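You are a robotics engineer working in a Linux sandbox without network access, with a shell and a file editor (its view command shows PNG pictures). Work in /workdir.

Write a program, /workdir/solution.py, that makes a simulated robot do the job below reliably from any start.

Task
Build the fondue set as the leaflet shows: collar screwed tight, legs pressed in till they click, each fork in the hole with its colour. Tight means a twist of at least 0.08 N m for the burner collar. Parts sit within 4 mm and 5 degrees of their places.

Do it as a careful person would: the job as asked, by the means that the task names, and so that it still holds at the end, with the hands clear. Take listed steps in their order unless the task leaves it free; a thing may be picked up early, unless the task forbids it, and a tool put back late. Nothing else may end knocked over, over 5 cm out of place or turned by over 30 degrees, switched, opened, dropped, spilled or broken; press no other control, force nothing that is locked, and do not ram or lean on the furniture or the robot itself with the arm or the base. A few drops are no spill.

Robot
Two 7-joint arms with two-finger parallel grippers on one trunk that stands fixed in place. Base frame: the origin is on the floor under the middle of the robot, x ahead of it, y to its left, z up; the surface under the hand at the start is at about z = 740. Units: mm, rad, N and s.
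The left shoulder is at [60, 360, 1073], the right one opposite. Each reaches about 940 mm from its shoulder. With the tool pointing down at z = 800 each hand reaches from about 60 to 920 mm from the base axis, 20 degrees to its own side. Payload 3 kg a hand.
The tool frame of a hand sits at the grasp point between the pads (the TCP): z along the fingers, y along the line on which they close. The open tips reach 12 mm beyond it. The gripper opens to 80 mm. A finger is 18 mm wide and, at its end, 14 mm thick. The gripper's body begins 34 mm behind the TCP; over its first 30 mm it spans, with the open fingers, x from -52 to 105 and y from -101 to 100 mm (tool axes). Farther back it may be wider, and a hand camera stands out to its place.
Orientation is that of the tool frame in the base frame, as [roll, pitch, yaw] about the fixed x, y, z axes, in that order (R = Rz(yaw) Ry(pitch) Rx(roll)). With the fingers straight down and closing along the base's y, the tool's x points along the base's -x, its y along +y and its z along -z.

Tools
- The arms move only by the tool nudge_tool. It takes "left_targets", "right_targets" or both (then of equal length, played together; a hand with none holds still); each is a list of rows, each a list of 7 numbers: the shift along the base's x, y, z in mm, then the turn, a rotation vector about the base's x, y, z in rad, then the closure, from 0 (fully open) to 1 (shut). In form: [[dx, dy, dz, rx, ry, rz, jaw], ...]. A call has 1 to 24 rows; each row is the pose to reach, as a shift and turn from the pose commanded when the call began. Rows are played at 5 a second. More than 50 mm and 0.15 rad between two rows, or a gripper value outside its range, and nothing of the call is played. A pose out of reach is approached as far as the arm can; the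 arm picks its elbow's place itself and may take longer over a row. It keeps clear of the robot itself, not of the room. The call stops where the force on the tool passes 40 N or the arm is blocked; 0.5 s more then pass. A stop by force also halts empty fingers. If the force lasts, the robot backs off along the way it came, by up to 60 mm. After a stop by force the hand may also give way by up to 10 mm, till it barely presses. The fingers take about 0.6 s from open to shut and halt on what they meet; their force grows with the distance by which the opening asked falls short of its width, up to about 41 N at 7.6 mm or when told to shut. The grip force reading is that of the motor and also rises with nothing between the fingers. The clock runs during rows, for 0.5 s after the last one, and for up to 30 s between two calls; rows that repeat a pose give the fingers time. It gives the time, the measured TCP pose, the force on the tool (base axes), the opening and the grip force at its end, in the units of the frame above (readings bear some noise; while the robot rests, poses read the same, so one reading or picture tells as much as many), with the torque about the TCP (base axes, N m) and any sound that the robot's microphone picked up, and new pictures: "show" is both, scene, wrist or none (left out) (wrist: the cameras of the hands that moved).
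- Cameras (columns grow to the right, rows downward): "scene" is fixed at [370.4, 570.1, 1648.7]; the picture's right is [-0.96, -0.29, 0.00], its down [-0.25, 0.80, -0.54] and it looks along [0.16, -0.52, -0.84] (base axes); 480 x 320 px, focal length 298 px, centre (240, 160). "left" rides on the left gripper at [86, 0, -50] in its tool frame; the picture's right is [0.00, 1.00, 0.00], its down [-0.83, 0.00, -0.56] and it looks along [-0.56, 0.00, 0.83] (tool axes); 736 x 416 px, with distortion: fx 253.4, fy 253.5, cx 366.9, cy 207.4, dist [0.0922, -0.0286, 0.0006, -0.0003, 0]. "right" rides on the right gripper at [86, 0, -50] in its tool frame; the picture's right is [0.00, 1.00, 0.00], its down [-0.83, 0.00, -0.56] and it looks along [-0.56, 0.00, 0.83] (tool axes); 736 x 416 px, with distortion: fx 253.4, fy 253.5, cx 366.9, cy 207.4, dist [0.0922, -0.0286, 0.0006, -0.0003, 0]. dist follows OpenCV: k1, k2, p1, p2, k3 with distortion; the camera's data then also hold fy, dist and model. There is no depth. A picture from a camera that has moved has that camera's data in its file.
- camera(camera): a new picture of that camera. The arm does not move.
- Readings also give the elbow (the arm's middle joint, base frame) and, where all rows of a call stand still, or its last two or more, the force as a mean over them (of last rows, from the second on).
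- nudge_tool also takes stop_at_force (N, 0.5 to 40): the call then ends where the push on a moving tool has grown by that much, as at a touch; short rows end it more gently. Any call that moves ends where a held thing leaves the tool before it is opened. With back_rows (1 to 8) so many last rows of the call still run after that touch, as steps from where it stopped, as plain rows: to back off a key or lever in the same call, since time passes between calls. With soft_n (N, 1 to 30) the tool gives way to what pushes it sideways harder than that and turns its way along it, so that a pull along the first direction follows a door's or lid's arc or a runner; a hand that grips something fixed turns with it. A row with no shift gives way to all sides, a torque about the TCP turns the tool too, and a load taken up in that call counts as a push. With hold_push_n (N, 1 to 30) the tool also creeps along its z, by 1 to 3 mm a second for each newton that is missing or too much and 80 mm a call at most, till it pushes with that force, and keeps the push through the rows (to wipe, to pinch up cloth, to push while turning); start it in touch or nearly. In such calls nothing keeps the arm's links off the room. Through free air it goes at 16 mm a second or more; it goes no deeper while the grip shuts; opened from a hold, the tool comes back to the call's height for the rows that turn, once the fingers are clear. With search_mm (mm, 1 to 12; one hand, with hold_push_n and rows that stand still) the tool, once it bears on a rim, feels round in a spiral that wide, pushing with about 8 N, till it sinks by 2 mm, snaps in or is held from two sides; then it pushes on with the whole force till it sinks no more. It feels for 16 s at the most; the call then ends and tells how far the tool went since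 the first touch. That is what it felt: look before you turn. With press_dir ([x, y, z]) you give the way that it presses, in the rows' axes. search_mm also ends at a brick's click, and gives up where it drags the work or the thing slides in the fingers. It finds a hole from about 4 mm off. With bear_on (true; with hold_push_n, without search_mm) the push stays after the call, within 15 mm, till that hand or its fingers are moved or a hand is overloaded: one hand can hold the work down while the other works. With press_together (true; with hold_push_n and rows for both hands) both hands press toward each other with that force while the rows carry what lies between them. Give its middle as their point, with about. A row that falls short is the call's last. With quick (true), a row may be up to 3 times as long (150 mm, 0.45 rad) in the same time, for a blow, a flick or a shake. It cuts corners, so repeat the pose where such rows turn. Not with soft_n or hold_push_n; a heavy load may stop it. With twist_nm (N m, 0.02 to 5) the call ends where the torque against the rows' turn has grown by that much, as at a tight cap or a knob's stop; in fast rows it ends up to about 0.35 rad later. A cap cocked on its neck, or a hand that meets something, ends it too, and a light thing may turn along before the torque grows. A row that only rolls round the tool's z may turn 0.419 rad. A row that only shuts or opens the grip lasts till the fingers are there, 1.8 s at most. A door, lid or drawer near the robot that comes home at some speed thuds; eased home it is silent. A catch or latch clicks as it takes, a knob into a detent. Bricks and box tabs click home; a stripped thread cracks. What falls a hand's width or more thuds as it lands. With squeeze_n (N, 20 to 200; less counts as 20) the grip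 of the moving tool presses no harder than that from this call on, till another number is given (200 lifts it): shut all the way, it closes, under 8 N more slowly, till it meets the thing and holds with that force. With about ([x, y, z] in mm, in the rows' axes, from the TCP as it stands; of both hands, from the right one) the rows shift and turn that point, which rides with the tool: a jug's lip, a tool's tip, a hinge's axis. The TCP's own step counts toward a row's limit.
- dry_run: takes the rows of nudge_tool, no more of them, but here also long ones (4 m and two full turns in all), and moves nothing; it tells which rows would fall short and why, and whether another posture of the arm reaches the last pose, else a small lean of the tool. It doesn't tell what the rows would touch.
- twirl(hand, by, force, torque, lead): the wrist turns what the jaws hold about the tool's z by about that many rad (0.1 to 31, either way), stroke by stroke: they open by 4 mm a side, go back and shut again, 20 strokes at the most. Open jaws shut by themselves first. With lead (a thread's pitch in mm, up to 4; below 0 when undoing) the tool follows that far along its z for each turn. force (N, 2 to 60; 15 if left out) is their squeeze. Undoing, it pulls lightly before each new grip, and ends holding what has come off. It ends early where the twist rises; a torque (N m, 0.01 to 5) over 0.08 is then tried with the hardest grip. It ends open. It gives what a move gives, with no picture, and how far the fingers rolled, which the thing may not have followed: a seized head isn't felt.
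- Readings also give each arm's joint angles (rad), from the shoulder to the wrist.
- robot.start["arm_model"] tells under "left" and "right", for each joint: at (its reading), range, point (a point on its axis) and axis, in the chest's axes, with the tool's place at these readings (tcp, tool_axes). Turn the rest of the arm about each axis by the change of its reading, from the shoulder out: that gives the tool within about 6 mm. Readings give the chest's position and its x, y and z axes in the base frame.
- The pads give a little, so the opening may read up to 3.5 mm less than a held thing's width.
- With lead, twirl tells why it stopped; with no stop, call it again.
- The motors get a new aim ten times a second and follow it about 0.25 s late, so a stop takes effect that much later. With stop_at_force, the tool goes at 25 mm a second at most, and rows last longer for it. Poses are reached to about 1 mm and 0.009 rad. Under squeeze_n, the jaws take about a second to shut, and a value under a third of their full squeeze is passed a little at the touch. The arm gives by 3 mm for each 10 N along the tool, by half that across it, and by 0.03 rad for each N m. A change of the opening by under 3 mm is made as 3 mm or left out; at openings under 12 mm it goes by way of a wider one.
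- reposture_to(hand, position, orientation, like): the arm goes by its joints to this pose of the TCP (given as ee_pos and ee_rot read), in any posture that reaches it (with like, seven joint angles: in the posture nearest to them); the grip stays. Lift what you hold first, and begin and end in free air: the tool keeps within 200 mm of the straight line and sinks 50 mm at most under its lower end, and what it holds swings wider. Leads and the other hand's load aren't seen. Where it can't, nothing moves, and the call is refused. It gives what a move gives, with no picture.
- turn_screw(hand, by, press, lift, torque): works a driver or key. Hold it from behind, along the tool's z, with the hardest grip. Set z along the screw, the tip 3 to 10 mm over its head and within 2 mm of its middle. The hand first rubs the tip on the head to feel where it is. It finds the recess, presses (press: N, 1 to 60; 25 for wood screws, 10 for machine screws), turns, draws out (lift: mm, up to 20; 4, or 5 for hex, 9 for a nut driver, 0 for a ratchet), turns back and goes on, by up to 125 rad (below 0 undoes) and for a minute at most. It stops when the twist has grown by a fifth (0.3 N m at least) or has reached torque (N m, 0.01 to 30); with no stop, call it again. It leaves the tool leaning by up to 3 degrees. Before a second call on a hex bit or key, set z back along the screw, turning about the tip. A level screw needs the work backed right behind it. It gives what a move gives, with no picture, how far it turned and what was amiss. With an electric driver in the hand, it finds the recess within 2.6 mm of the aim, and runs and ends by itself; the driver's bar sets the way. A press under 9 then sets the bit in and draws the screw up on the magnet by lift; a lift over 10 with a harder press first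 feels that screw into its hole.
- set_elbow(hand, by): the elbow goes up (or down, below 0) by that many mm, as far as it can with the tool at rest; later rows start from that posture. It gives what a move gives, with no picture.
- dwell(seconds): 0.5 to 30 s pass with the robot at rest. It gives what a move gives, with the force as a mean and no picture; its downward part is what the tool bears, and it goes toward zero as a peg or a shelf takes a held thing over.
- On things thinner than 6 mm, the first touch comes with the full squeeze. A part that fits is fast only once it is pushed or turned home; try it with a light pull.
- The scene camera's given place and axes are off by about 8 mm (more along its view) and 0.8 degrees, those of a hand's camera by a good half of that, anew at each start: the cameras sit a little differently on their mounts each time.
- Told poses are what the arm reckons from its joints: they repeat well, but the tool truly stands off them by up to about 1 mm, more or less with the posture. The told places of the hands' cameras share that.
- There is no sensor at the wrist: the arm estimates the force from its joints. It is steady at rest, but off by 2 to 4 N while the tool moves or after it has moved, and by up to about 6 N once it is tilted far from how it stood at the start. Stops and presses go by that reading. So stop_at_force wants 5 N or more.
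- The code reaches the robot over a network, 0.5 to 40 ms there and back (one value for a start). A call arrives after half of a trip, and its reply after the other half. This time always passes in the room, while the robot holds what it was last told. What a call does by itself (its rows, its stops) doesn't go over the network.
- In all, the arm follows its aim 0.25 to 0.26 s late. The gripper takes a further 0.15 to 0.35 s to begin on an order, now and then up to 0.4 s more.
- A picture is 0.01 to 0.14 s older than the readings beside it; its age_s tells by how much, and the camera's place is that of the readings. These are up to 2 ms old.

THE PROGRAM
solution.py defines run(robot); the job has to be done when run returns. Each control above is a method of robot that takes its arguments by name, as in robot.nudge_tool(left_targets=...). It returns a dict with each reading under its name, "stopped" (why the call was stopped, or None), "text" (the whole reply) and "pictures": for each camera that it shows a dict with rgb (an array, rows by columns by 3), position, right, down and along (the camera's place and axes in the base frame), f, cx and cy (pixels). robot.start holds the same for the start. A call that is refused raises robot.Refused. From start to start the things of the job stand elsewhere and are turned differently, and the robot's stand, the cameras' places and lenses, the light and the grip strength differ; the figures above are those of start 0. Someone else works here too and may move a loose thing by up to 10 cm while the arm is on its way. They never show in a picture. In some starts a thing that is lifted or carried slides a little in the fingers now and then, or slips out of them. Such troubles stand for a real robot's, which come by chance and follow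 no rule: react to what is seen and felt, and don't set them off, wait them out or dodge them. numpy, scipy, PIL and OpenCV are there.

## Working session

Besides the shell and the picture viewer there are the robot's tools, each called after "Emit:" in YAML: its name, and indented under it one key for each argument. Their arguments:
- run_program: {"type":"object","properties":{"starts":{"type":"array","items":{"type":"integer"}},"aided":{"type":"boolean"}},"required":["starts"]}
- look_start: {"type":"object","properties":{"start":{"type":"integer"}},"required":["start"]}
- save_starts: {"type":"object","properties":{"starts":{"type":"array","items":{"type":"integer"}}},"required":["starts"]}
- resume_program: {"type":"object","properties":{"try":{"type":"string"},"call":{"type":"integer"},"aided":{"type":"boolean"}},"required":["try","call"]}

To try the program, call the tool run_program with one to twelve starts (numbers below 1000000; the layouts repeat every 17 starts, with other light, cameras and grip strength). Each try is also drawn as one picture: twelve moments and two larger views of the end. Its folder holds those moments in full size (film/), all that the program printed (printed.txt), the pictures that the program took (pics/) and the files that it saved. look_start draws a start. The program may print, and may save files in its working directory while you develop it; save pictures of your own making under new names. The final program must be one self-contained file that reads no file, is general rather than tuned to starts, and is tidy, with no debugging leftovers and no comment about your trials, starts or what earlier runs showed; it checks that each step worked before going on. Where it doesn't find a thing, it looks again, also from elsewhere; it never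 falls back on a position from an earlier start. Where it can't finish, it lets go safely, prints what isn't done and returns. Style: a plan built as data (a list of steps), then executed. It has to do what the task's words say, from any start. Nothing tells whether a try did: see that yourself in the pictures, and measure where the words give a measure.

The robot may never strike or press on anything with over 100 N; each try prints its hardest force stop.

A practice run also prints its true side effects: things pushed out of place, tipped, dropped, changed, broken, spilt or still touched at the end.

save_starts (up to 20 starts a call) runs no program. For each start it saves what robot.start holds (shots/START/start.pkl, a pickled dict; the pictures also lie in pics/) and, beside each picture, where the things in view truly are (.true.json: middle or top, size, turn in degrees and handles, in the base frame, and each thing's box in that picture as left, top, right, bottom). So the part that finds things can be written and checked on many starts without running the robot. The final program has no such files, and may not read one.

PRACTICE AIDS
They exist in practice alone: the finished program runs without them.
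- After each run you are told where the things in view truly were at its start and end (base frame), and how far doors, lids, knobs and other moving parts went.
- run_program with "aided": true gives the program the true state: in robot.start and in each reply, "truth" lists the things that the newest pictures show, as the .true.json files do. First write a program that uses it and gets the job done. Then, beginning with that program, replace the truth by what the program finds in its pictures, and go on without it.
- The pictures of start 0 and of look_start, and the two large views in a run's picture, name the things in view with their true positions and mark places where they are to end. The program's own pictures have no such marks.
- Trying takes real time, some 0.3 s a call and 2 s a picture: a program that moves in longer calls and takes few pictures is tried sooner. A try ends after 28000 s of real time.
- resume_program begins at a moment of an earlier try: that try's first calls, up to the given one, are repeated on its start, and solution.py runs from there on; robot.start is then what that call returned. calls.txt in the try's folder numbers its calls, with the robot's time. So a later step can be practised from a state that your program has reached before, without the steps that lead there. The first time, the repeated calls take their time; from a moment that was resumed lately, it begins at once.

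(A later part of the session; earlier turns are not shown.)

```bash
cd /workdir; cat src/40_scene.py
```

```text
# --------------------------------------------------------------------------------------------- scene

@dataclass(eq=False)
class Thing:
    kind: Kind
    pose: np.ndarray
    seat: np.ndarray = None         # once it is built in: its pose in the board's frame
    lost: bool = False              # it has fallen or been moved, and pose is only where it last was
    doubts: int = 0                 # how often a close look has failed to make it out
    places: list = field(default_factory=list)      # the poses from which it was taken and for which it was meant
    tried: list = field(default_factory=list)       # the arms and grips that have gone for it where it lies
    fitters: list = field(default_factory=list)     # the arms that have tried to build it in

    @property
    def cloud(self):
        return apply(self.pose, self.kind.skin)

    @property
    def centre(self):
        return apply(self.pose, [self.kind.middle])[0]

    @property
    def toppled(self):
        return self.kind in TUMBLED and lean(self.pose) > 0.6


class Scene:
    """The robot, the table and what is known of the things on it."""

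    def __init__(self, robot):
        readings = dict(robot.start)
        self.robot = robot
        self.arms = [Arm(robot, name, readings) for name in ("left", "right")]
        self.level = TABLE_LEVEL
        self.floor = TABLE_LEVEL + 130      # the hands stay above this until the things are known
        self.low, self.high = np.array([300.0, -690.0]), np.array([900.0, 700.0])
        self.things, self.board = [], None

    def partner(self, arm):
        return self.arms[arm is self.arms[0]]

    def built(self, *kinds):
        names = [kind.name for kind in kinds]
        return [thing for thing in self.things if thing.seat is not None and (not kinds or thing.kind.name in names)]

    def loose(self, kind):
        return [thing for thing in self.things if thing.seat is None and thing.kind is kind]

    def lost(self):
        return [thing for thing in self.things if thing.lost]

    def others(self, *things):
        return [thing for thing in self.things if thing not in things]

    def place_board(self, pose):
        for thing in self.built():
            thing.pose = pose @ thing.seat

    def set_seat(self, thing, seat):
        """Notes that a thing is built in, or with None that it is not. The board's edges under built things do not show."""
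        thing.seat, bare = seat, np.ones(len(BOARD.edges), bool)
        for part in self.built()[1:]:
            bare &= cKDTree(apply(part.seat, part.kind.skin)).query(BOARD.edges[:, :3])[0] > 5
        self.board.kind = replace(BOARD, outlines=[BOARD.edges[bare]], hub=0)
        self.place_board(self.board.pose)

    def look(self, arm):
        picture = self.robot.camera(camera=arm.name)["pictures"][arm.name]
        skin = np.concatenate([each.skin() for each in self.arms])
        return View(picture, arm.pose, arm.mount, arm.name, skin[length(skin - spot(arm.pose @ arm.mount)) > 45])

    def expose(self, views, *things, allowance=10.0):
        """Prepares views for a look at these things: all the others may hide them."""
        clutter = np.concatenate([np.zeros((0, 3))] + [thing.cloud for thing in self.others(*things)])
        for view in views:
            view.hide_behind(clutter, allowance)

    def fit(self, views, guess, *things):
        """Improves and judges a guess about these things, if enough of them shows; returns the guess."""
        self.expose(views, *things)
        if max(view.edge_support(guess.kind.edges, guess.pose)[1] for view in views) >= 0.05:
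            guess.veils = {view: view.veil for view in views}
            home_in(views, guess)
            with remounted(views, adjust(views, [guess])):
                guess.merit = likeness(views, guess.kind, guess.best, close=True)
        return guess


class Room:
    """What one arm has to keep clear of."""

    def __init__(self, scene, arm, things, mind_partner=True):
        self.scene, self.arm = scene, arm
        self.trees = [(cKDTree(np.concatenate([thing.cloud for thing in things])), 0)] if things else []
        if mind_partner:
            partner = cKDTree(scene.partner(arm).skin())
            berth = np.clip(partner.query(arm.skin())[0].min() - 25, 15, 45)       # narrower if the arms are close already
            self.trees.append((partner, berth))

    def distances(self, points, far):
        """From each point to the table, the walls beside and behind it and the things, but far at the most."""
        x, y, z = np.moveaxis(points, -1, 0)
        gaps = np.minimum(np.minimum(z - self.scene.floor, far), np.minimum(y - self.scene.low[1], self.scene.high[0] - x))
        for tree, berth in self.trees:
            near = ((points > tree.mins - far - berth) & (points < tree.maxes + far + berth)).all(-1)
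            gaps[near] = np.minimum(gaps[near], tree.query(points[near], distance_upper_bound=far + berth)[0] - berth)
        return gaps

    def gaps(self, poses, joints, skin, far):
        """The least clearance of the hand's skin and of the arm at each pose; all but the fingers keep an extra margin."""
        points = apply(poses, skin)
        hand = np.minimum(self.distances(points, far + 2.5) - 2.5 * (skin[:, 2] < -33), points[..., 0] - TRUNK_FRONT)
        links = self.distances(self.arm.links(joints), far + 80) - LINK_RADII - 9
        return np.minimum(hand.min(-1), links.min(-1)).clip(max=far)


# -------------------------------------------------------------------------------------------- travel

def moving_skin(arm):
    skin = hand_skin(arm.opening)[::2]
    return np.r_[skin, apply(inverse(arm.grip), arm.held.kind.skin)] if arm.held else skin


def crossing(arm, start, start_joints, end, end_joints, pace, straight):
    """Rows that turn the tool as the joints would, on a straight line or else on the joints' own arc."""
    offset = spot(end) - spot(start)
    swing = max(np.abs(end_joints - start_joints).max(), length(turn_between(start, end)))
    shares = np.r_[0, paced(1.3 * length(offset), 1.2 * swing, pace)][:, None]
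    joints = start_joints + shares * (end_joints - start_joints)
    poses = arm.chain(joints)[2]
    errors = [np.r_[spot(want) - spot(got), turn_between(got, want)] for want, got in ((start, poses[0]), (end, poses[-1]))]
    errors = (1 - shares) * errors[0] + shares * errors[1]
    places = spot(start) + shares * offset if straight else spot(poses) + errors[:, :3]
    poses = turn(errors[:, 3:]) @ poses
    poses[:, :3, 3] = places
    return poses[1:], joints[1:]


def route(room, goal, posture, least):
    """The lowest way up, across and down to a goal that keeps its distance: poses, and a posture for each; or None.

    Going up and down, the distance is the least one given, unless it is smaller at the way's ends.
    """
    arm = room.arm
    start, skin = arm.pose, moving_skin(arm)
    margin, pace = (20, 28) if arm.held else (35, 44)
    ends, postures = np.array([start, goal]), np.array([arm.joints, posture])
    allowed = np.minimum(room.gaps(ends, postures, skin, 10) - 2, least)
    best, widest = None, 6
    heights = spot(ends)[:, 2]
    sags = (1, 0.5, 0) if arm.held and np.ptp(heights) > 60 else (0,)
    for rise, sag, (straight, pull) in product((0, 30, 65, 100, 135, 175, 240), sags, ((True, 0), (False, 0), (False, 0.15))):
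        vias = ends.copy()
        vias[:, :2, 3] += pull * (arm.shoulder[:2] + (420, 0) - spot(ends)[:, :2])
        vias[:, 2, 3] = heights.max() + rise + sag * (heights - heights.max())
        tops, leeway = arm.track(vias, postures)
        if leeway.min() < 0.02:
            continue
        up, down = glide(start, vias[0], pace), glide(vias[1], goal, pace)
        rising, sinking = np.linspace(postures[0], tops[0], len(up)), np.linspace(tops[1], posture, len(down))
        across, joints = crossing(arm, vias[0], tops[0], vias[1], tops[1], pace, straight)
        joints, leeway = arm.track(across, joints)
        gap = room.gaps(across, joints, skin, margin).min() if leeway.min() >= 0.02 else 0
        if gap > widest and (np.array([room.gaps(*way, skin, 10).min() for way in ((up, rising), (down, sinking))]) >= allowed).all():
            best, widest = (np.r_[up, across, down], np.r_[rising, joints, sinking]), gap
            if gap >= margin - 1:
                break
    return best


def mend_posture(room, planned):
    """Brings the elbow back to where it was planned, if there is room for the swing that this gives the tool."""
    arm, skin = room.arm, moving_skin(room.arm)
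    planned = arm.track(arm.pose[None], planned[None], 4)[0][0]
    if np.abs(arm.joints - planned).max() > 0.25:
        points = apply(arm.chain(np.linspace(arm.joints, planned, 7))[2], skin)
        if length(points - points[0]).max() < room.gaps(arm.pose[None], arm.joints[None], skin, 45)[0] - 8:
            arm.take_posture(planned)
    return np.abs(arm.joints - planned).max() < 0.5


def travel(scene, arm, goal, posture=None):
    """Takes the hand, with what it holds, to a pose in free air. Where the arm strays from the plan, it plans anew."""
    if posture is None:
        posture = arm.solve(goal[None])[0][0]
    room = Room(scene, arm, scene.others(arm.held))
    for _ in range(4):
        way = route(room, goal, posture, 8) or route(room, goal, posture, 4)
        if not way:
            raise Trouble(f"the {arm.name} arm finds no way")
        poses, postures = way
        swing = np.cumsum(np.abs(np.diff(postures, axis=0)).max(1))
        *stretches, last = np.array_split(np.arange(len(poses)), np.searchsorted(swing, np.arange(0.6, swing[-1] - 0.15, 0.6)) + 1)
        if all(arm.reaches(poses[rows], 12, 0.1) and mend_posture(room, postures[rows[-1]]) for rows in stretches if len(rows)):
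            if arm.reaches(np.r_[poses[last], [goal]], 12, 0.1):
                break
    if length(spot(goal) - spot(arm.pose)) > 20:
        raise Trouble(f"the {arm.name} arm fell short")
    mend_posture(room, posture)
    if not arm.is_at(goal, 2.5, 0.025):
        arm.move(goal, 10)


def park(scene, arm):
    home = shift(370, max(620 * arm.side, scene.low[1] + 190), scene.level + 360) @ DOWN
    if length(spot(arm.pose) - spot(home)) > 20:
        travel(scene, arm, home)


def from_eye(arm, eyes, azimuths, tilts):
    """Tool poses that put the camera at the eyes; at tilt 0 the fingers point down, below 0 the camera looks up more."""
    return shift(*np.moveaxis(np.asarray(eyes, float), -1, 0)) @ turn(Z, azimuths) @ turn(Y, tilts) @ DOWN @ shift(*-spot(arm.mount))


def look_at(scene, arm, point, earlier=(), distances=(150, 210, 280, 360), elevation=0.6):
    """A view of a point from as near as the arm can get, if possible at right angles to the earlier views."""
    azimuth, slope, distance = (grid.ravel() for grid in np.meshgrid(np.arange(24) * np.pi / 12, (0.4, 0.6, 0.85, 1.15), distances))
    sights = np.c_[np.cos(slope) * np.cos(azimuth), np.cos(slope) * np.sin(azimuth), -np.sin(slope)]
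    eyes = point - distance[:, None] * sights
    room, skin = Room(scene, arm, scene.others(arm.held)), moving_skin(arm) if arm.held else hand_skin(FULL_OPENING)
    rays = point - np.linspace(45, distance, 50).T[..., None] * sights[:, None]
    costs = distance / 200 + np.abs(slope - elevation) + 5.0 * (room.distances(rays, 9).min(-1) < 9)
    for view in earlier:
        costs += 2.5 * (unit(sights[:, :2]) @ unit((point - spot(view.camera))[:2])) ** 2
    index, swing, tilt = (grid.ravel() for grid in np.meshgrid(np.arange(len(eyes)), (0, 0.6, -0.6), (0.2, 0, -0.35, -0.7)))
    tools = from_eye(arm, eyes[index], azimuth[index] + swing, tilt)
    x, y, depth = (sights[index, None] @ (tools @ arm.mount)[:, :3, :3])[:, 0].T
    costs = costs[index] + 0.4 * np.abs(swing) + 0.3 * np.abs(tilt) + 0.5 * np.abs(y / depth)
    framed = (np.abs(x) < 0.9 * depth) & (y > -0.5 * depth) & (y < 0.25 * depth) & (length(spot(tools) - arm.shoulder) < 950)
    order = np.flatnonzero(framed)[np.argsort(costs[framed])]
    for some in np.array_split(order, len(order) // 60 + 1):
        joints, leeway = arm.solve(tools[some])
        for tool, posture in zip(tools[some][leeway > 0.2], joints[leeway > 0.2]):
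            if room.gaps(tool[None], posture[None], skin, 25)[0] >= 25:
                with suppress(Trouble):
                    travel(scene, arm, tool, posture)
                    if arm.jaw > 0.1 and not arm.held:
                        arm.set_opening(FULL_OPENING)       # gets the fingers out of the picture's middle
                    return scene.look(arm)
    raise Refusal(f"the {arm.name} camera cannot get a view")


# -------------------------------------------------------------------------------------------- survey

ABSENT = 0.2        # a part with less likeness than this is not there
LIKELY = 0.3        # the least likeness that is worth a closer look
PRESENT = 0.42      # the least likeness, in close views, of a part that is where it should be
SURE = 0.5          # the likeness at which a part that is searched for needs no second look
INVENTORY = [(POT, 1), (RING, 1), (RAIL, 1), (BOWL, 3), (LEAFLET, 1), (FULL_BLOCK, 1), *((kind, 1) for kind in FORKS.values()),
             (CUP, 1), (BURNER, 1), (COLLAR, 1), (SNUFFER, 1)]


def nearest_arm(scene, point):
    arm = min(scene.arms, key=lambda each: length(point - each.shoulder))
    park(scene, scene.partner(arm))
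    return arm


def sweep_table(scene, aside=0):
    """Views of the whole table."""
    views = []
    for arm, (inner, outer) in zip(scene.arms, ((90, 400), (-200, -540))):
        park(scene, scene.partner(arm))
        for x, y, tilt in ((430, inner, 0.25), (590, inner, 0.03), (590, outer, 0.03), (430, outer, 0.25)):
            eye = x + abs(aside) / 2, max(y + aside, scene.low[1] + 150), scene.level + 315
            travel(scene, arm, from_eye(arm, eye, 0, tilt))
            views.append(scene.look(arm))
    scene.expose(views)
    return views


def calibrate_cameras(scene, rough, far):
    """Looks at the board from all sides with both cameras; tells whether the views agree on it."""
    views = []
    for arm in scene.arms[::-1]:
        park(scene, scene.partner(arm))
        target = spot(rough) + (-20, 40 * arm.side, 0)
        azimuth = np.arctan2(*(target - arm.shoulder)[1::-1])
        for swing, tilt, distance in ((0, -0.35, 280), (-1.2, 0, 250), (0, 0.3, 250), (1.2, 0, 250)):
            tool = from_eye(arm, target, azimuth + swing * arm.side, tilt)
            tool = shift(*-distance * (tool @ arm.mount)[:3, 2]) @ tool
            tool = raised(tool, max(0, scene.floor + 35 - spot(tool)[2]))
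            if arm.solve(tool[None])[1][0] > 0.1:
                travel(scene, arm, tool)
                views.append(scene.look(arm))
    scene.expose(views)
    merit, pose, mounts = calibrate(views, far, [rough, rough @ turn(Z, np.pi)])
    if merit > 0.45:
        for arm in scene.arms:
            arm.mount = mounts[arm.name]
        scene.board = Thing(BOARD, pose, np.eye(4))
        scene.things.append(scene.board)
        scene.level = spot(pose)[2] - BOARD_TOP
    return scene.board is not None


def find(scene, views, kind, count):
    """The poses of count parts of a kind; where the views leave doubt, it takes closer ones and adds them."""
    rest, low, high = raised(kind.rest, scene.level), scene.low + (5, 30), scene.high - 30
    for attempt in range(3):
        scene.expose(views)
        found = search(views, kind, rest, low, high, count + 1)
        merits = [merit for merit, _ in found] + [0] * (count + 1)
        if merits[count - 1] > max(SURE - 0.06 * attempt, merits[count] * (1.1 - 0.05 * attempt)):
            return [pose for _, pose in found[:count]]
        for merit, pose in found[count - 1:] if merits[count - 1] > LIKELY else ():
            if merit > merits[count - 1] - 0.1:
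                point = apply(pose, [kind.middle])[0]
                views.append(look_at(scene, nearest_arm(scene, point), point, views[-1:] * attempt, (250, 320, 400), 1.0))
        if merits[count - 1] <= LIKELY:
            views += sweep_table(scene, (70, -70, 35)[attempt])
    raise Trouble(f"the {kind.name} cannot be found")


def survey(scene):
    """Calibrates the cameras and finds everything on the table."""
    for aside in (0, 70, -70):
        views = sweep_table(scene, aside)
        low, high = table_outline(views, scene.level)
        if any(calibrate_cameras(scene, pose, views) for _, pose in search(views, BOARD, raised(BOARD.rest, scene.level), low, high, 2)):
            break
    else:
        raise Trouble("the board cannot be found")
    for view in views:
        view.mount = next(arm.mount for arm in scene.arms if arm.name == view.hand)
    scene.low, scene.high = table_outline(views, scene.level)
    for kind, count in INVENTORY:
        for pose in find(scene, views, kind, count):
            if kind is FULL_BLOCK:
                scene.things += [Thing(LEG_BLOCK, pose)] + [Thing(LEG, pose @ hole) for hole in BLOCK_HOLES]
            else:
                scene.things.append(Thing(kind, pose))
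    racks = np.array([scene.loose(kind)[0].pose for kind in FORKS.values()]) @ inverse(FORK_IN_RACK)
    scene.things.append(Thing(FORK_RACK, shift(*np.median(spot(racks), 0)) @ turn(Z, np.median(heading(racks)))))
    scene.floor = scene.level
```

```bash
cd /workdir; cat src/50_grips.py src/55_fallen.py
```

```text
# --------------------------------------------------------------------------------------------- grips

@dataclass(eq=False)
class Grip:
    pose: np.ndarray                # the tool's pose in the part's frame
    width: float                    # of the part between the pads
    opening: float                  # of the fingers on the way in and out
    cost: float


def grips(places, tips, width, spare, yaws=(0,), tilts=(0, 0.3, -0.3), cost=0.0):
    """Grips at each of the places (poses on the part's foot), with the fingertips at the height tips."""
    return [Grip(place @ shift(z=tips + 12 * np.cos(tilt) + 9 * abs(np.sin(tilt))) @ turn(Z, yaw) @ turn(Y, tilt) @ DOWN,
                 width, width + spare, cost + 1.5 * abs(tilt)) for place, yaw, tilt in product(places, yaws, tilts)]


def rim(radius, *degrees):
    """Places on a circle, with their y along the radius."""
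    return [turn(Z, np.radians(angle - 90)) @ shift(y=radius) for angle in degrees]


def slant_grips(heights, degrees, width, spare, cost=0.0, yaws=(0,)):
    """Grips on a part's axis, from along it (0 degrees) to across it and beyond; above 0 the camera is toward its top."""
    return [Grip(shift(z=height) @ turn(Z, yaw) @ turn(Y, np.radians(angle)) @ DOWN @ shift(z=-4), width, width + spare,
                 cost + max(height - 170, 0) / 80) for height, angle, yaw in product(heights, degrees, yaws)]


def lying_grips(heights, tilts, cost, yaws=(0, np.pi), tips=(1.7,)):
    """Grips on a leg or a fork that lies on a top, with the fingertips just clear of that."""
    return [replace(grip, pose=inverse(shift(height, 0, 6.2) @ LYING) @ grip.pose)
            for height, tip in product(heights, tips) for grip in grips(MIDDLE, tip, 12.4, 14, yaws, tilts, cost + tip - tips[0])]


MIDDLE, BOTH_WAYS = [np.eye(4)], (0, np.pi)
GRIPS = {
    BURNER: grips(MIDDLE, 15, 53, 16, np.radians([0, 30, -30, 180, 150, -150])),
    CUP: grips(MIDDLE, 25, 44, 16),
    COLLAR: grips(MIDDLE, 11, 58, 16, tilts=(0,)) + grips(MIDDLE, 11, 58, 16, tilts=(0.3, -0.3), cost=20),
    SNUFFER: grips(MIDDLE, 12, 16, 16),
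    LEG: grips(MIDDLE, 68, 12.4, 14, tilts=(0, 0.25, -0.25)) + lying_grips((78,), (0, 0.35, -0.35, 0.7, -0.7), 2),
    RING: grips(rim(60, 22.5, 67.5), 2, 32, 14, BOTH_WAYS, (0, 0.15, -0.15)),
    # The pot's wall has twelve flats; on a corner between two, the pads would turn it.
    POT: [grip for degrees, cost in ((45, 0), (75, 0.3), (105, 0.3), (135, 0.3), (165, 0.9))
          for grip in grips(rim(68, degrees, -degrees), 52, 3, 18, BOTH_WAYS, cost=cost)],
    BOWL: grips(MIDDLE, 25, 56, 12, tilts=(0, 0.3, -0.3, 0.55, -0.55, 0.8, -0.8))
    + grips(rim(26.4, 90), 27, 3, 12, BOTH_WAYS, cost=0.4),
    RAIL: [grip for x in (0, -20, -40, -55, -70, -85, 40, 55, 70, 85)
           for grip in grips([shift(x)], 24, 44, 14, BOTH_WAYS, (0, 0.35, -0.35, 0.6, -0.6, 0.8, -0.8), abs(x) / 30)],
    # At 74 degrees the hand's camera sees the tines and the hole between the fingers.
    **dict.fromkeys(FORKS.values(), slant_grips((203, 188, 170, 152, 137), (74,), 12.3, 7) + lying_grips((200, 175, 150), (-0.28,), 0.8, (0,))
                    + slant_grips((200, 145), (105, 90, 60, 45, -90, -70, -50), 12.3, 7, 3) + lying_grips((200, 150), (0, 0.5, -0.5), 3.5)),
}
GRIPS[RAIL] += [replace(grip, pose=grip.pose @ turn(X, side), cost=grip.cost + 1.5)
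                for grip in GRIPS[RAIL] if grip.pose[2, 2] < -0.9 for side in (0.12, -0.12)]
# Grips that only serve to get a fallen part onto a clear spot, or back onto its foot.
SLANTS = [side * angle for side in (1, -1) for angle in (22, 30, 38, 46, 54, 64, 76, 90, 105, 120, 135, 150, 165, 180)]
RESCUE_GRIPS = {
    **GRIPS,
    BURNER: slant_grips((14,), SLANTS, 53, 14, 0, np.arange(24) * np.pi / 12),
    CUP: slant_grips((18,), SLANTS, 44, 14),
    COLLAR: slant_grips((14,), SLANTS, 58, 14, 0, (0, np.pi / 12)),
    SNUFFER: slant_grips((21,), SLANTS, 16, 14) + slant_grips((8,), SLANTS, 34, 14, 1),
    BOWL: slant_grips((30, 21), SLANTS, 56, 14),
    LEG: lying_grips((16, 24, 35, 52, 70, 81, 89), np.linspace(-1, 1, 9), 0, tips=(1.7, 4.2)),
    **dict.fromkeys(FORKS.values(), lying_grips((130, 145, 160, 175, 190, 206), np.linspace(-1, 1, 9), 0, tips=(1.7, 4.2))),
}


def clear_of_itself(choices):
    """Leaves out the grips in which the hand would meet the part anywhere but between the fingers."""
    def fits(tree, grip):
        return tree.query(apply(grip.pose, PALM))[0].min() > 4 and tree.query(apply(grip.pose, hand_skin(grip.opening)))[0].min() > 1

    return {kind: list(filter(partial(fits, cKDTree(kind.skin)), choice)) for kind, choice in choices.items()}


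GRIPS, RESCUE_GRIPS = clear_of_itself(GRIPS), clear_of_itself(RESCUE_GRIPS)
STANDOFF = 100.0
LEAST_SPARE = 6.0       # by so much the fingers are wider open than the part, where there is no room for more


class Stance:
    """The ways in which an arm might hold a part at one pose: each grip with each turn that leaves the part the same.

    The costs come from the joints at first; the clearance is added only for the ways that get checked.
    """

    def __init__(self, room, kind, pose, choice, tried=()):
        self.room, self.choice = room, choice
        count = kind.folds or 24
        if not kind.folds and lean(pose) > 0.2:
            pose = pose @ turn(Z, np.arctan2(pose[2, 1], pose[2, 0]))
        self.poses = pose @ turn(Z, np.arange(count) * 2 * np.pi / count)
        self.tools = self.poses @ np.array([grip.pose for grip in choice])[:, None]
        self.costs, self.checked = np.full(self.tools.shape[:2], np.inf), set()
        self.postures = np.zeros(self.costs.shape + (2, 7))
        level = (self.tools[..., 2, 2] < 0.15) & (np.abs(self.tools[..., 2, 1]) < 0.13)
        if level.any():
            arm, tools = room.arm, self.tools[level]
            joints, leeway = arm.solve(tools)
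            above, leeway_above = arm.track(raised(tools, STANDOFF), joints)
            leeway = np.minimum(leeway, leeway_above + 0.02)
            costs = 5 * np.maximum(0.35 - leeway, 0) + 0.1 * np.abs(joints[:, 6] - (arm.low[6] + arm.high[6]) / 2) - 0.2 * joints[:, 3]
            costs += 0.003 * np.maximum(-arm.side * spot(tools)[:, 1] - 100, 0)
            self.costs[level], self.postures[level] = np.where(leeway > 0.06, costs + 0.6, np.inf), np.stack([joints, above], 1)
        self.costs += [[0.8 * tried.count((room.arm, grip))] for grip in choice]
        if kind in FORKS.values() and lean(pose) < 0.2:     # a fork stands steadiest if the hand is in line with the rail
            self.costs += 6 * np.abs(self.tools[..., :3, 1] @ room.scene.board.pose[:3, 0])

    def check(self, way):
        """Adds the clearance to the cost of a way; tells whether that was news."""
        if way in self.checked:
            return False
        self.checked.add(way)
        heights = np.array([3, 12, 35, 65, STANDOFF])
        low, high = self.postures[way]
        skin = hand_skin(self.choice[way[0]].width + LEAST_SPARE)
        gaps = self.room.gaps(raised(self.tools[way], heights), low + np.outer(heights / STANDOFF, high - low), skin, 12)
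        clear = gaps.min() >= 2 and apply(self.tools[way], skin)[:, 2].min() > self.room.scene.floor + 0.5
        self.costs[way] += 0.2 * (12 - gaps[1:].min()) + max(4 - gaps.min(), 0) if clear else np.inf
        return True


@dataclass
class Hold:
    """A way to hold a part at a pose."""
    arm: Arm
    grip: Grip
    pose: np.ndarray
    posture: np.ndarray             # of the arm, STANDOFF above that
    cost: float


def cheapest(*stances):
    """The Hold at the first stance whose grip suits all the stances best, or None."""
    first = stances[0]
    while True:
        totals = sum(stance.costs.min(1) for stance in stances) + [grip.cost for grip in first.choice]
        best = np.argmin(totals)
        if np.isinf(totals[best]):
            return None
        ways = [(best, np.argmin(stance.costs[best])) for stance in stances]
        if not any([stance.check(way) for stance, way in zip(stances, ways)]):
            return Hold(first.room.arm, first.choice[best], first.poses[ways[0][1]], first.postures[ways[0]][1], totals[best])


def best_of(holds):
    return min(filter(None, holds), key=lambda hold: hold.cost, default=None)


def free_spots(scene, thing, wish, pitch=None):
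    """Poses in which the thing could rest on a clear part of the table, the nearest to a wished place first."""
    kind = thing.kind
    rest = turn(Y, np.pi / 2 * (kind in RODS) if pitch is None else pitch)
    rest = raised(rest, -apply(rest, kind.skin)[:, 2].min())
    yaws = np.arange(1 if kind.folds != 1 and lean(rest) < 0.1 else 12) * np.pi / 6
    x, y, yaw = (grid.ravel() for grid in np.meshgrid(np.arange(scene.low[0] + 50, 820, 35), np.arange(-560, 600, 35), yaws))
    poses = shift(x, y, scene.level) @ turn(Z, yaw) @ shift(*-apply(rest, [kind.middle])[0, :2]) @ rest
    outline = apply(poses, kind.skin[::1 + len(kind.skin) // 40])
    tree = cKDTree(np.concatenate([other.cloud[::3, :2] for other in scene.others(thing)]))
    gaps = np.minimum(tree.query(outline[..., :2], distance_upper_bound=50)[0], outline[..., 0] - scene.low[0]).min(-1).clip(0, 50)
    costs = length(np.c_[x, y] - wish[:2]) - 4 * gaps
    return poses[gaps > 22][np.argsort(costs[gaps > 22])]


def some_of(spots, count):
    """The first few spots, and ever fewer of the later ones."""
    picks = (np.arange(count) ** 1.6).astype(int)
    return spots[picks[picks < len(spots)]]


def stances(scene, thing, pose, choice=None, obstacles=None):
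    """The Stance of each arm at a pose of the thing."""
    return [Stance(Room(scene, arm, obstacles or scene.others(thing), mind_partner=False), thing.kind, pose,
                   choice or GRIPS[thing.kind], thing.tried if pose is thing.pose else ()) for arm in scene.arms]


def plan_carry(scene, thing, goal, later=None):
    """How to take a thing to its goal: (Hold, None), or (Hold, pose on the table) if it has to be set down first.

    With later, the other things as they will stand by then, only such a first move is meant for now.
    """
    if thing.toppled:
        raise Trouble("it has fallen over")
    picks, puts = stances(scene, thing, thing.pose), stances(scene, thing, goal, obstacles=later)
    for put in puts:
        put.costs += max(thing.fitters.count(put.room.arm) - 1, 0)
    direct = best_of(map(cheapest, stances(scene, thing, thing.pose, obstacles=later) if later else picks, puts))
    firsts, lasts = best_of(map(cheapest, picks)), best_of(map(cheapest, puts))
    if not firsts or not lasts:
        raise Trouble(f"no hand can {'put it in place' if firsts else 'take it'}")
    best, stop, worth = direct, None, direct.cost - 1.2 if direct else np.inf
    for tried, pose in enumerate(some_of(free_spots(scene, thing, (thing.centre + spot(goal)) / 2 - (80, 0, 0)), 90)):
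        if worth < lasts.cost + 0.7 + 0.05 * tried:
            break
        stops = stances(scene, thing, pose, obstacles=later)
        second = best_of(map(cheapest, stops, puts))
        if second and second.cost < worth:
            first = best_of(map(cheapest, picks, stances(scene, thing, pose) if later else stops))
            if first and first.cost - firsts.cost < worth:
                best, stop, worth = first, pose, max(second.cost, first.cost - firsts.cost)
    if not best:
        raise Trouble("there is no way to carry it")
    return best, stop


def plan_rescue(scene, thing):
    """How to get a fallen thing onto a clear spot: (Hold, pose there).

    A toppled one goes onto its foot, else onto the edge of that, from where it rights itself, else onto its side.
    """
    choice = RESCUE_GRIPS[thing.kind]
    picks = stances(scene, thing, thing.pose, choice)
    if not best_of(map(cheapest, picks)):
        raise Trouble("no hand can take it")
    wish = (thing.centre + (scene.low[0] + 180, 0, 0)) / 2
    upright = stances(scene, thing, free_spots(scene, thing, wish)[0], choice)
    for pitch in (0, 0.4, np.pi / 2) if thing.toppled else (None,):
        for pose in some_of(free_spots(scene, thing, wish, pitch), 20 if pitch else 8):
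            stops = stances(scene, thing, pose, choice)
            hold = best_of(map(cheapest, picks, stops))
            if hold and (lean(pose) < 1 or not thing.toppled or best_of(map(cheapest, stops, upright))):
                return hold, pose
    raise Trouble("there is no way to carry it")


# ------------------------------------------------------------------------------------- fallen things

def height_map(scene, thing, corner, shape, gap):
    """How high the things reach on which this one may land, on a grid; it may get under the ring, unless it is the pot."""
    points = np.concatenate([other.cloud for other in scene.others(thing, *scene.built(RING, POT) * (thing.kind is not POT))])
    cells = np.rint((points[:, :2] - corner) / gap).astype(int)
    inside = ((cells >= 0) & (cells < shape)).all(1)
    heights = np.full(shape, scene.level, np.float32)
    np.maximum.at(heights, tuple(cells[inside].T), points[inside, 2])
    return cv2.morphologyEx(heights, cv2.MORPH_CLOSE, np.ones((3, 3), np.uint8))


def let_sink(scene, thing):
    """Takes a fallen thing to lie on what was right under it, till it is found."""
    cloud, gap = thing.cloud, 3.0
    corner = cloud[:, :2].min(0)
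    cells = np.rint((cloud[:, :2] - corner) / gap).astype(int)
    beneath = height_map(scene, thing, corner, cells.max(0) + 1, gap)[tuple(cells.T)]
    thing.pose = raised(thing.pose, min((beneath - cloud[:, 2]).max(), 0))


def attitudes(kind, step, steepest):
    """Poses of a part with its centre at the origin, about a step apart, that do not stand that centre too high."""
    quarter = int(np.pi / 2 / step) + 1
    pitches = np.arange(-2 * quarter * kind.folds, 2 * quarter + 1) * np.pi / 2 / quarter
    pitched = turn(Y, pitches[np.abs(pitches) < steepest]) @ shift(*-kind.skin.mean(0))
    heights = -apply(pitched, kind.skin)[..., 2].min(-1)
    for pose in pitched[heights < heights.min() + 35]:
        count = int(4 * quarter * (kind.folds or np.sin(lean(pose)))) + 1
        yield from turn(Z, np.arange(count) * 2 * np.pi / count) @ pose


def landings(scene, thing, kind, low, high, gap):
    """Stacks of poses in which a thing could have come to rest within a rectangle: borne on all sides of its centre."""
    border, size = int(1.5 * kind.radius / gap) + 2, ((high - low) / gap).astype(int) + 1
    heights = height_map(scene, thing, low - border * gap, size + 2 * border, gap)
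    for attitude in attitudes(kind, gap / kind.radius, 4 if thing.kind in (*TUMBLED, *RODS) else 0.6):
        skin = apply(attitude, kind.skin).astype(np.float32)
        skin = skin[np.argsort(skin[:, 2])]
        under = skin[np.unique(np.floor(skin[:, :2] / max(gap, kind.radius / 8)) @ (1, 1000), return_index=True)[1]]
        sectors = np.where(length(under[:, :2]) < 0.15 * kind.radius, 8, np.arctan2(under[:, 1], under[:, 0]) // (np.pi / 4) % 8).astype(int)
        bearing = np.zeros((9, *size), np.float32)
        for (i, j), z, sector in zip(np.rint(under[:, :2] / gap).astype(int) + border, under[:, 2], sectors):
            np.maximum(bearing[sector], heights[i:i + size[0], j:j + size[1]] - z, out=bearing[sector])
        top = bearing.max(0)
        borne = bearing > top - 0.55 * gap
        steady = borne[8] | np.all([borne[np.arange(k, k + 4) % 8].any(0) for k in range(8)], 0)
        yield (shift(*(low + gap * np.argwhere(steady)).T, top[steady]) @ attitude).astype(np.float32)


def evidence(views, edges, poses):
    """How much speaks for each pose: edges that are borne out count for it, the others against."""
    return sum((support - 0.25) * share for support, share in (view.edge_support(edges, poses) for view in views)) / len(views)


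def sift(views, kind, poses, count):
    """The likeliest of many poses, judged by ever more of the edges."""
    for (colour, points), view in product(kind.swatches if kind is not RAIL else (), views):
        poses = poses[view.colour_at(colour, apply(poses, points[:2])).mean(-1) > 0.45]
    merits, order = np.zeros(len(poses)), np.random.default_rng(0).permutation(len(kind.edges))
    for view, rows in zip(views * 3, np.split(order, np.cumsum([6, 6, 12, 24, 48]))):
        if len(poses) > count and len(rows):
            merits = merits + len(rows) * evidence([view], kind.edges[rows], poses)
            best = np.argsort(-merits)[:max(count, len(poses) // 3)]
            poses, merits = poses[best], merits[best]
    return poses[:count]


def search_fallen(scene, thing, views, point, reach):
    """The evidence for the best pose of a thing that may lie in any way near a point, or in one of its places, and that pose."""
    kind = core = FALLEN.get(thing.kind, thing.kind)
    low, high = np.maximum(point[:2] - reach, scene.low), np.minimum(point[:2] + reach, scene.high)
    if thing.kind not in (RAIL, *RODS):
        width = kind.skin[:, 1].max() + 1
        core = Kind(kind.name, kind.skin[length(kind.skin[:, :2]) < width], [kind.edges[length(kind.edges[:, :2]) < width]], folds=0)
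    gap = 3 + core.radius / 100
    scene.expose(views, thing)
    for view in views:
        if thing.kind is LEG:
            view.silhouette("soot")
        for other in scene.others(thing):
            if other.kind.outlines and (thing.kind is not LEG or "black" in dict(other.kind.swatches)):
                view.blank_out(other.kind.edges, other.pose)
    poses = thing.places + [pose for _, pose in search(views, thing.kind, raised(kind.rest, scene.level), low, high, 2) if thing.kind not in RODS]
    if thing is not scene.board:
        landed = np.concatenate([sift(views, core, stack, 10) for stack in landings(scene, thing, core, low, high, gap)])
        spins = turn(Z, np.arange(0, 2 * np.pi, gap / kind.radius) if kind.folds else [0])
        if thing.kind in TUMBLED:
            spins = np.r_[spins, shift(z=2 * core.middle[2]) @ turn(X, np.pi) @ spins]
        for pose in landed[best_apart(core, landed, evidence(views, core.edges, landed), 14)]:
            poses.append(pose @ spins[np.argmax(evidence(views, kind.edges, pose @ spins))])
    known, found = cKDTree(np.concatenate([other.cloud for other in scene.others(thing, scene.board)])), [(0, None)]
    for pose in poses:
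        guess = Guess(kind, pose, np.repeat((gap, gap / kind.radius), 3) * 0.7)
        home_in(views, guess, 3, 250)
        adjust(views, [guess], (2, 1.2))
        if np.mean(known.query(apply(guess.best, kind.skin))[0] < 3) < 0.3:
            tint = np.mean([[view.colour_at(colour, apply(guess.best, points)).mean() for colour, points in kind.swatches] for view in views])
            found.append((evidence(views, kind.edges, guess.best) * tint * (1.3 if lean(guess.best) < 0.1 else 1), guess.best))
    return max(found, key=lambda each: each[0])


def settled(scene, kind, pose):
    """A measured pose, made exact where it is nearly that of a part that stands or lies on the table."""
    clearance = apply(pose, kind.skin)[:, 2].min() - scene.level
    if abs(clearance) < 5 and lean(pose) < 0.06:
        return shift(*spot(pose)[:2], scene.level) @ turn(Z, heading(pose)) @ kind.rest
    return raised(pose, -clearance) if clearance < 3 else pose


def find_again(scene, thing):
    """Searches around the place where a thing was, then all over the table; what turns up gets a second look."""
    def view_of(point, distances):
        with suppress(Refusal):
            views.append(look_at(scene, nearest_arm(scene, point), point, views[-1:], distances, 1.2))

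    last = np.r_[thing.centre[:2], thing.cloud[:, 2].min() + 20]
    grid = [np.r_[x, y, scene.level + 20] for x in scene.low[0] + np.array([130, 390]) for y in np.arange(scene.low[1] + 130, scene.high[1], 260)]
    views = []
    for point in [last, last, *sorted(grid, key=lambda each: length(each - last))]:
        del views[0 if point is not last else 2:]
        for _ in range(2):
            view_of(point, (290, 340, 400))
        weight, pose = search_fallen(scene, thing, views, point, 160) if len(views) > 1 else (0, None)
        if weight > 0.06:
            middle = apply(pose, [thing.kind.middle])[0]
            view_of(middle, (200, 260, 330))
            weight, pose = search_fallen(scene, thing, views, middle, 30)
        if weight > 0.1:
            thing.pose, thing.lost = settled(scene, thing.kind, pose), False
            return scene.place_board(scene.board.pose)
    raise Missing(f"the {thing.kind.name} cannot be found")
```

```bash
cd /workdir; cat dev/hook.py dev/x_corner.py dev/replay.py; ls dev
```

```text
# ---- dev hooks
import pickle, time, re, os, traceback
np.set_printoptions(precision=2, suppress=True, linewidth=220)
KINDS = {k.name: k for k in list(globals().values()) + list(FORKS.values()) if isinstance(k, Kind)}
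LOG = dict(n=0, fits=[], states={}, t=0, truth={}); _T0 = time.time()
_logf = open('log.txt', 'w'); _print = print
def say(*a): _print(f'[{LOG["n"]}]', *a, file=_logf, flush=True)
def print(*a): say('!!', *a)
class Proxy:
    def __init__(s, r): s.r = r; s.start = r.start; s.Refused = r.Refused
    def __getattr__(s, name):
        def call(**k):
            LOG['n'] += 1
            try: rep = getattr(s.r, name)(**k)
            except s.r.Refused as e: say('REFUSED', name, e); raise
            LOG['t'] = rep.get('t', LOG['t'])
            for t in rep.get('truth') or []: LOG['truth'].setdefault(t['name'], []).append((LOG['n'], t))
            if name != 'camera':
                h = k.get('hand') or ('left' if 'left_targets' in k else 'right')
                extra = [l for l in rep['text'].split('\n') if not re.match(r'(t:|left_|right_|chest|stops so far|\w+ joints allow)', l) and l.strip()]
                opts = {a: b for a, b in k.items() if not a.endswith('targets') and a not in ('hand', 'position', 'orientation', 'like')}
                if extra or rep['stopped'] or set(opts) - {'stop_at_force', 'squeeze_n'} or name not in ('nudge_tool', 'reposture_to'):
                    say(' ', name if name != 'nudge_tool' else '', h[0], opts, np.array(rep[h + '_ee_pos']), 'F', np.array(rep[h + '_ft_force']), 'op', rep[h + '_opening'], '|', re.sub(r'; the commanded pose now.*?got|\(\w+ hand\): the force on the tool changed by as much as was asked', '', ' / '.join(extra))[:400])
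            if name != 'camera':
                LOG.setdefault('reads', {})[LOG['n']] = {a: b for a, b in rep.items() if a.startswith(('left_', 'right_'))}
            return rep
        return call
def _state(sc): return dict(level=sc.level, floor=sc.floor, low=sc.low, high=sc.high, things=[(t.kind.name, t.pose, t.seat) for t in sc.things], lost=[t.lost for t in sc.things],
    arms=[(a.mount, a.jaw, sc.things.index(a.held) if a.held in sc.things else None, a.grip, a.span) for a in sc.arms])
def _restore(sc, st):
    sc.level, sc.floor, sc.low, sc.high = st['level'], st['floor'], st['low'], st['high']
    sc.things = [Thing(KINDS[k], p, s) for k, p, s in st['things']]; sc.board = sc.things[0]
    for t, l in zip(sc.things, st.get('lost', ())): t.lost = l
    sc.set_seat(sc.board, np.eye(4))
    for a, (m, j, h, g, l) in zip(sc.arms, st['arms']): a.mount, a.jaw, a.held, a.grip, a.span = m, j, None if h is None else sc.things[h], g, l
_look = Scene.look
def _l(sc, arm):
    v = _look(sc, arm); v.info = dict(n=LOG['n'], hand=arm.name, tool=v.tool, mount=v.mount, arms=[dict(a.readings, pictures=None, text=None, truth=None) for a in sc.arms[:1]][0]); return v
Scene.look = _l
_fit = Scene.fit
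def _f(sc, views, g, *things):
    m = _fit(sc, views, g, *things).merit
    say(f'    fit {g.kind.name} x{len(views)} {-1 if m is None else m:.2f} d', g.change[:3], np.degrees(g.change[3:]).round(1))
    LOG['fits'].append(dict(n=LOG['n'], kind=g.kind.name, edges=g.kind.edges if g.kind is not KINDS.get(g.kind.name) else None, pose=g.pose, best=g.best, slack=g.slack, frame=g.frame, m=m, views=[v.info for v in views], state=_state(sc), things=[sc.things.index(t) for t in things if t in sc.things]))
    return g
Scene.fit = _f
def _wrap(name, before=None, after=None):
    f = globals()[name]
    def g(*a, **k):
        if before: before(*a, **k)
        r = f(*a, **k)
        if after: after(r, *a, **k)
        return r
    globals()[name] = g
def _dump(): pickle.dump(LOG, open('log.pkl', 'wb'))
FITTINGS = [f for st in PLAN if st.action is build_in for f in st.fittings]
def _step(sc, th, f):
    i = next(i for i, g in enumerate(FITTINGS) if g.kind is f.kind and np.allclose(g.seat, f.seat))
    if i not in LOG['states']: LOG['states'][i] = (LOG['n'], _state(sc)); say(f'=== {i} {f.kind.name} t={LOG["t"]:.0f} real={time.time() - _T0:.0f}'); _dump()
_put = put_in; _wrap('put_in', _step)
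_wrap('plan_rescue', lambda sc, th: say('  rescue', th.kind.name))
def _regain(sc, keep_hold): LOG['states'][f'r{LOG["n"]}'] = (LOG['n'], _state(sc)); _dump()
_wrap('regain', _regain)
def _tr(th, p=None):
    p = th.centre if p is None else p; c = [(n, t) for k, v in LOG['truth'].items() if all(w in k for w in th.kind.name.split()) for n, t in v[-12:] if n > LOG['n'] - 3]
    return min(((round(float(length(p - t['centre'])), 1), t['centre'], t['tilt']) for n, t in c), default=None)
_wrap('find_again', None, lambda r, sc, th: say('  found again', th.kind.name, th.centre.round(1), 'lean %.0f' % np.degrees(lean(th.pose)), 'board', apply(inverse(sc.board.pose), [th.centre])[0].round(), _tr(th)))
def _sf(r, sc, th, views, point, reach):
    LOG.setdefault('searches', []).append(dict(n=LOG['n'], state=_state(sc), thing=sc.things.index(th), places=list(th.places), views=[v.info for v in views], point=point, reach=reach, result=r)); _dump()
    m = None if r[1] is None else apply(r[1], [th.kind.middle])[0]
    say('    fallen', th.kind.name, len(views), reach, '%.2f' % r[0], *(() if m is None else (m.round(), int(np.degrees(lean(r[1]))), _tr(th, m))))
_wrap('search_fallen', None, _sf)
_wrap('set_down', lambda sc, arm, g: say('  set down at', apply(g, [arm.held.kind.middle])[0].round()))
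_wrap('take_hold', lambda sc, th, h: say('  pick', h.arm.name, th.centre.round(), 'cost %.1f' % h.cost, 'grip', spot(h.grip.pose).round(), 'z', h.grip.pose[:3, 2], 'q', h.posture),
      lambda r, sc, th, h: say('  picked: op', h.arm.opening, 'F', h.arm.reading('ft_force'), 'M', h.arm.reading('moment')))
_wrap('insert', lambda sc, arm, st: say('  insert'), lambda r, sc, arm, st: say('  inserted at', spot(inverse(sc.board.pose @ r) @ arm.held.pose), 'F', arm.reading('ft_force')))
_G = {}
_wrap('gauge_grip', lambda sc, arm, v: _G.update(g=arm.grip), lambda r, sc, arm, v: (lambda d: (length(spot(d)) > 2.5 or length(turn_between(np.eye(4), d)) > 0.04) and say('  GRIP changed', spot(d), np.degrees(turn_between(np.eye(4), d)), 'op', arm.opening))(inverse(arm.grip) @ _G['g']))
_wrap('search', None, lambda r, v, k, *a: LOG['states'] or say('    search', k.name, len(v), [round(float(m), 2) for m, _ in r]))
_wrap('find', None, lambda r, sc, views, kind, count: say('  found', kind.name, len(views), [apply(p, [kind.middle])[0].round(1).tolist() for p in r]))
_wrap('calibrate', None, lambda r, *a: say('  calibrated %.2f' % r[0], spot(r[1]), np.degrees(heading(r[1])), [spot(m) for m in r[2].values()]))
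def _load(robot, run, i):
    import glob
    L = pickle.load(open(sorted(glob.glob(f'/workdir/runs/{run}*'))[0] + '/log.pkl', 'rb')); n, st = L['states'][i]
    robot.start = LOG['start'] = L.get('start') or pickle.load(open('/workdir/shots/0/start.pkl', 'rb'))
    LOG['n'] = n; sc = Scene(robot); _restore(sc, st); sc.arms[0].readings.update(robot.dwell(seconds=0.5)); return sc
def tr(robot, arm, *names):
    r = robot.camera(camera=arm.name)
    return [(t['name'][-6:], t['centre'], t['yaw'], t['tilt']) for t in r.get('truth', []) if any(n in t['name'] for n in names)]
_run = run
def run(robot):
    LOG['start'] = {k: v for k, v in robot.start.items() if k != 'pictures'}; LOG['start']['pictures'] = {h: {k: v for k, v in p.items() if k != 'rgb'} for h, p in robot.start.get('pictures', {}).items()}
    try: (globals().get('dev_run') or _run)(Proxy(robot))
    except BaseException: e = '\n'.join(l for l in traceback.format_exc().split('\n') if not re.match(r'\s*[~^]+$', l))[-600:]; say(e); _print(e[-300:])
    finally: import resource; say(f'END rss={resource.getrusage(0).ru_maxrss >> 10} t={LOG["t"]:.0f} real={time.time() - _T0:.0f}'); _dump()
VARS = [((-2.8, 2.8), (-.013, .013), 1.5, 1), ((-2.8, 2.8), (-.013, .013), 0, 1), ((-2.1, 2.1), (-.013, .013), 0, 1), ((-2.4, 2.4), (-.013, .013), 0, 0)]
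def TRACE(arm): say('  pressed', spot(arm.pose), arm.reading('ft_force'), arm.reading('moment'))
class Stop(BaseException): pass
def _guard(*a, **k):
    if time.time() - _T0 > 1900: raise Stop()
_wrap('line_up', _guard); _wrap('regain', _guard)
def claim():
    for i in range(99):
        try: os.close(os.open(f'/workdir/tmp/claims/{i}', os.O_CREAT | os.O_EXCL)); return i
        except FileExistsError: pass
def dev_run(robot):
    try: k = claim() % len(VARS)
    except Exception: k = int(abs(robot.start['left_ee_pos'][0] + robot.start['right_ee_pos'][1]) * 10) % len(VARS)
    FORK_FOOT[:2], FORK_LEAN[:2], PRESS[0], SLOW[0] = VARS[k]; say('!! VAR', VARS[k])
    sc = Scene(robot); survey(sc)
    build_in(sc, FORK_RAIL)
    build_in(sc, FORK_SET)
    p = apply(sc.board.pose, [(0, 145, 120)])[0]
    arm = nearest_arm(sc, p); look_at(sc, arm, p, (), (300, 360))
from lib import *
import json
KINDS = {k.name: k for k in list(globals().values()) + list(FORKS.values()) if isinstance(k, Kind)}
class Fake:
    class Refused(Exception): pass
    def __init__(s, n=0): s.start = pickle.load(open(f'/workdir/shots/{n}/start.pkl', 'rb'))
class Run:
    def __init__(s, name):
        s.dir = sorted(glob.glob(f'/workdir/runs/{name}*'))[0]; s.log = pickle.load(open(s.dir + '/log.pkl', 'rb')); s.fits = s.log['fits']
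        cams = [int(l.split()[0]) for l in open(s.dir + '/calls.txt') if l.split()[-1] == 'camera']
        pics = sorted((f for f in glob.glob(s.dir + '/pics/*.png') if not os.path.basename(f).startswith('000')), key=lambda f: int(os.path.basename(f).split('_')[0]))
        s.pics = dict(zip(cams[::-1], pics[::-1]))
    def scene(s, st):
        sc = Scene(Fake()); sc.level, sc.floor, sc.low, sc.high = st['level'], st['floor'], st['low'], st['high']
        sc.things = [Thing(KINDS[k], p, q) for k, p, q in st['things']]; sc.board = sc.things[0]
        for a, (m, j, h, g, l) in zip(sc.arms, st['arms']): a.mount, a.jaw, a.held, a.grip, a.span = m, j, None if h is None else sc.things[h], g, l
        return sc
    def view(s, sc, i):
        f = s.pics[i['n']]; P = json.load(open(f[:-3] + 'json'))
        P['rgb'] = cv2.imread(f)[..., ::-1]; sc.arms[0].readings.update(i['arms'])
        skin = np.concatenate([a.skin() for a in sc.arms])
        return View(P, i['tool'], i['mount'], i['hand'], skin[length(skin - spot(i['tool'] @ i['mount'])) > 45])
    def load(s, n, kind=None, which=0):
        f = [f for f in s.fits if f['n'] == n and (kind is None or kind in f['kind'])][which]; sc = s.scene(f['state']); V = [s.view(sc, i) for i in f['views']]
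        things = [sc.things[k] for k in f['things']]; sc.expose(V, *things)
        return f, sc, V, KINDS.get(f['kind']) or Kind('base', np.zeros((1, 3)), [f['edges']]), things
def pic_view(R, n, mounts=None):
    f = R.pics[n]; P = json.load(open(f[:-3] + 'json')); P['rgb'] = cv2.imread(f)[..., ::-1]; hand = 'left' if 'left' in f else 'right'
    sc = Scene(Fake()); arm = sc.arms[hand == 'right']
    cam = shift(*P['position']); cam[:3, :3] = Rotation.from_matrix(np.transpose([P[k] for k in ('right', 'down', 'along')])).as_matrix()
    tool = cam @ inverse(arm.mount); v = View(P, tool, mounts[hand] if mounts else arm.mount, hand, apply(tool, hand_skin(80)[length(hand_skin(80) - spot(arm.mount)) > 45])); v.hide_behind(np.zeros((0, 3)), 10); v.n = n; v.age = P['age_s']
    return v
if __name__ == '__main__':
    R = Run(sys.argv[1]); ims = []; size = int(os.environ.get('S', 420))
    for a in sys.argv[2:]:
        n, *k = a.split(':'); f, sc, V, kind, th = R.load(int(n), k[0] if k else None, -1)
        for v in V if os.environ.get('ALL') else V[-1:]: ims.append(overlay(v, [(kind, f['best'])], size, pad=int(os.environ.get('PAD', 15)), full=bool(os.environ.get('FULL'))))
    montage('a', ims, min(len(ims), int(os.environ.get('C', 3))))
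base0.py
build.sh
cal0.pkl
cals.pkl
cam0.py
creep.py
creep2.py
creep3.py
drops.py
e1.py
e2.py
e3.py
e4.py
e5.py
ed.py
ends.py
fake.py
fk2.py
fk3.py
fk4.py
fk5.py
fk6.py
fk7.py
fk8.py
forks.py
from.py
g1.py
g2.py
g3.py
g4.py
gaps.py
hook.py
lib.py
m1.py
m2.py
m3.py
m4.py
m5.py
meas.py
merits.py
moves.py
pos.pkl
rel.py
replay.py
resume.sh
show.sh
t1.py
t10.py
t11.py
t12.py
t13.py
t14.py
t15.py
t16.py
t17.py
t18.py
t19.py
t2.py
t20.py
t21.py
t22.py
t23.py
t24.py
t25.py
t26.py
t27.py
t28.py
t29.py
t3.py
t30.py
t31.py
t32.py
t33.py
t34.py
t35.py
t36.py
t37.py
t38.py
t39.py
t4.py
t40.py
t41.py
t42.py
t43.py
t5.py
t50.py
t51.py
t52.py
t53.py
t54.py
t55.py
t6.py
t60.py
t61.py
t62.py
t7.py
t8.py
t9.py
tl.py
tr.py
v1.py
v2.py
v3.py
x1.py
x2.py
x3.py
x_corner.py
x_creep.py
x_fork.py
x_pot.py
```

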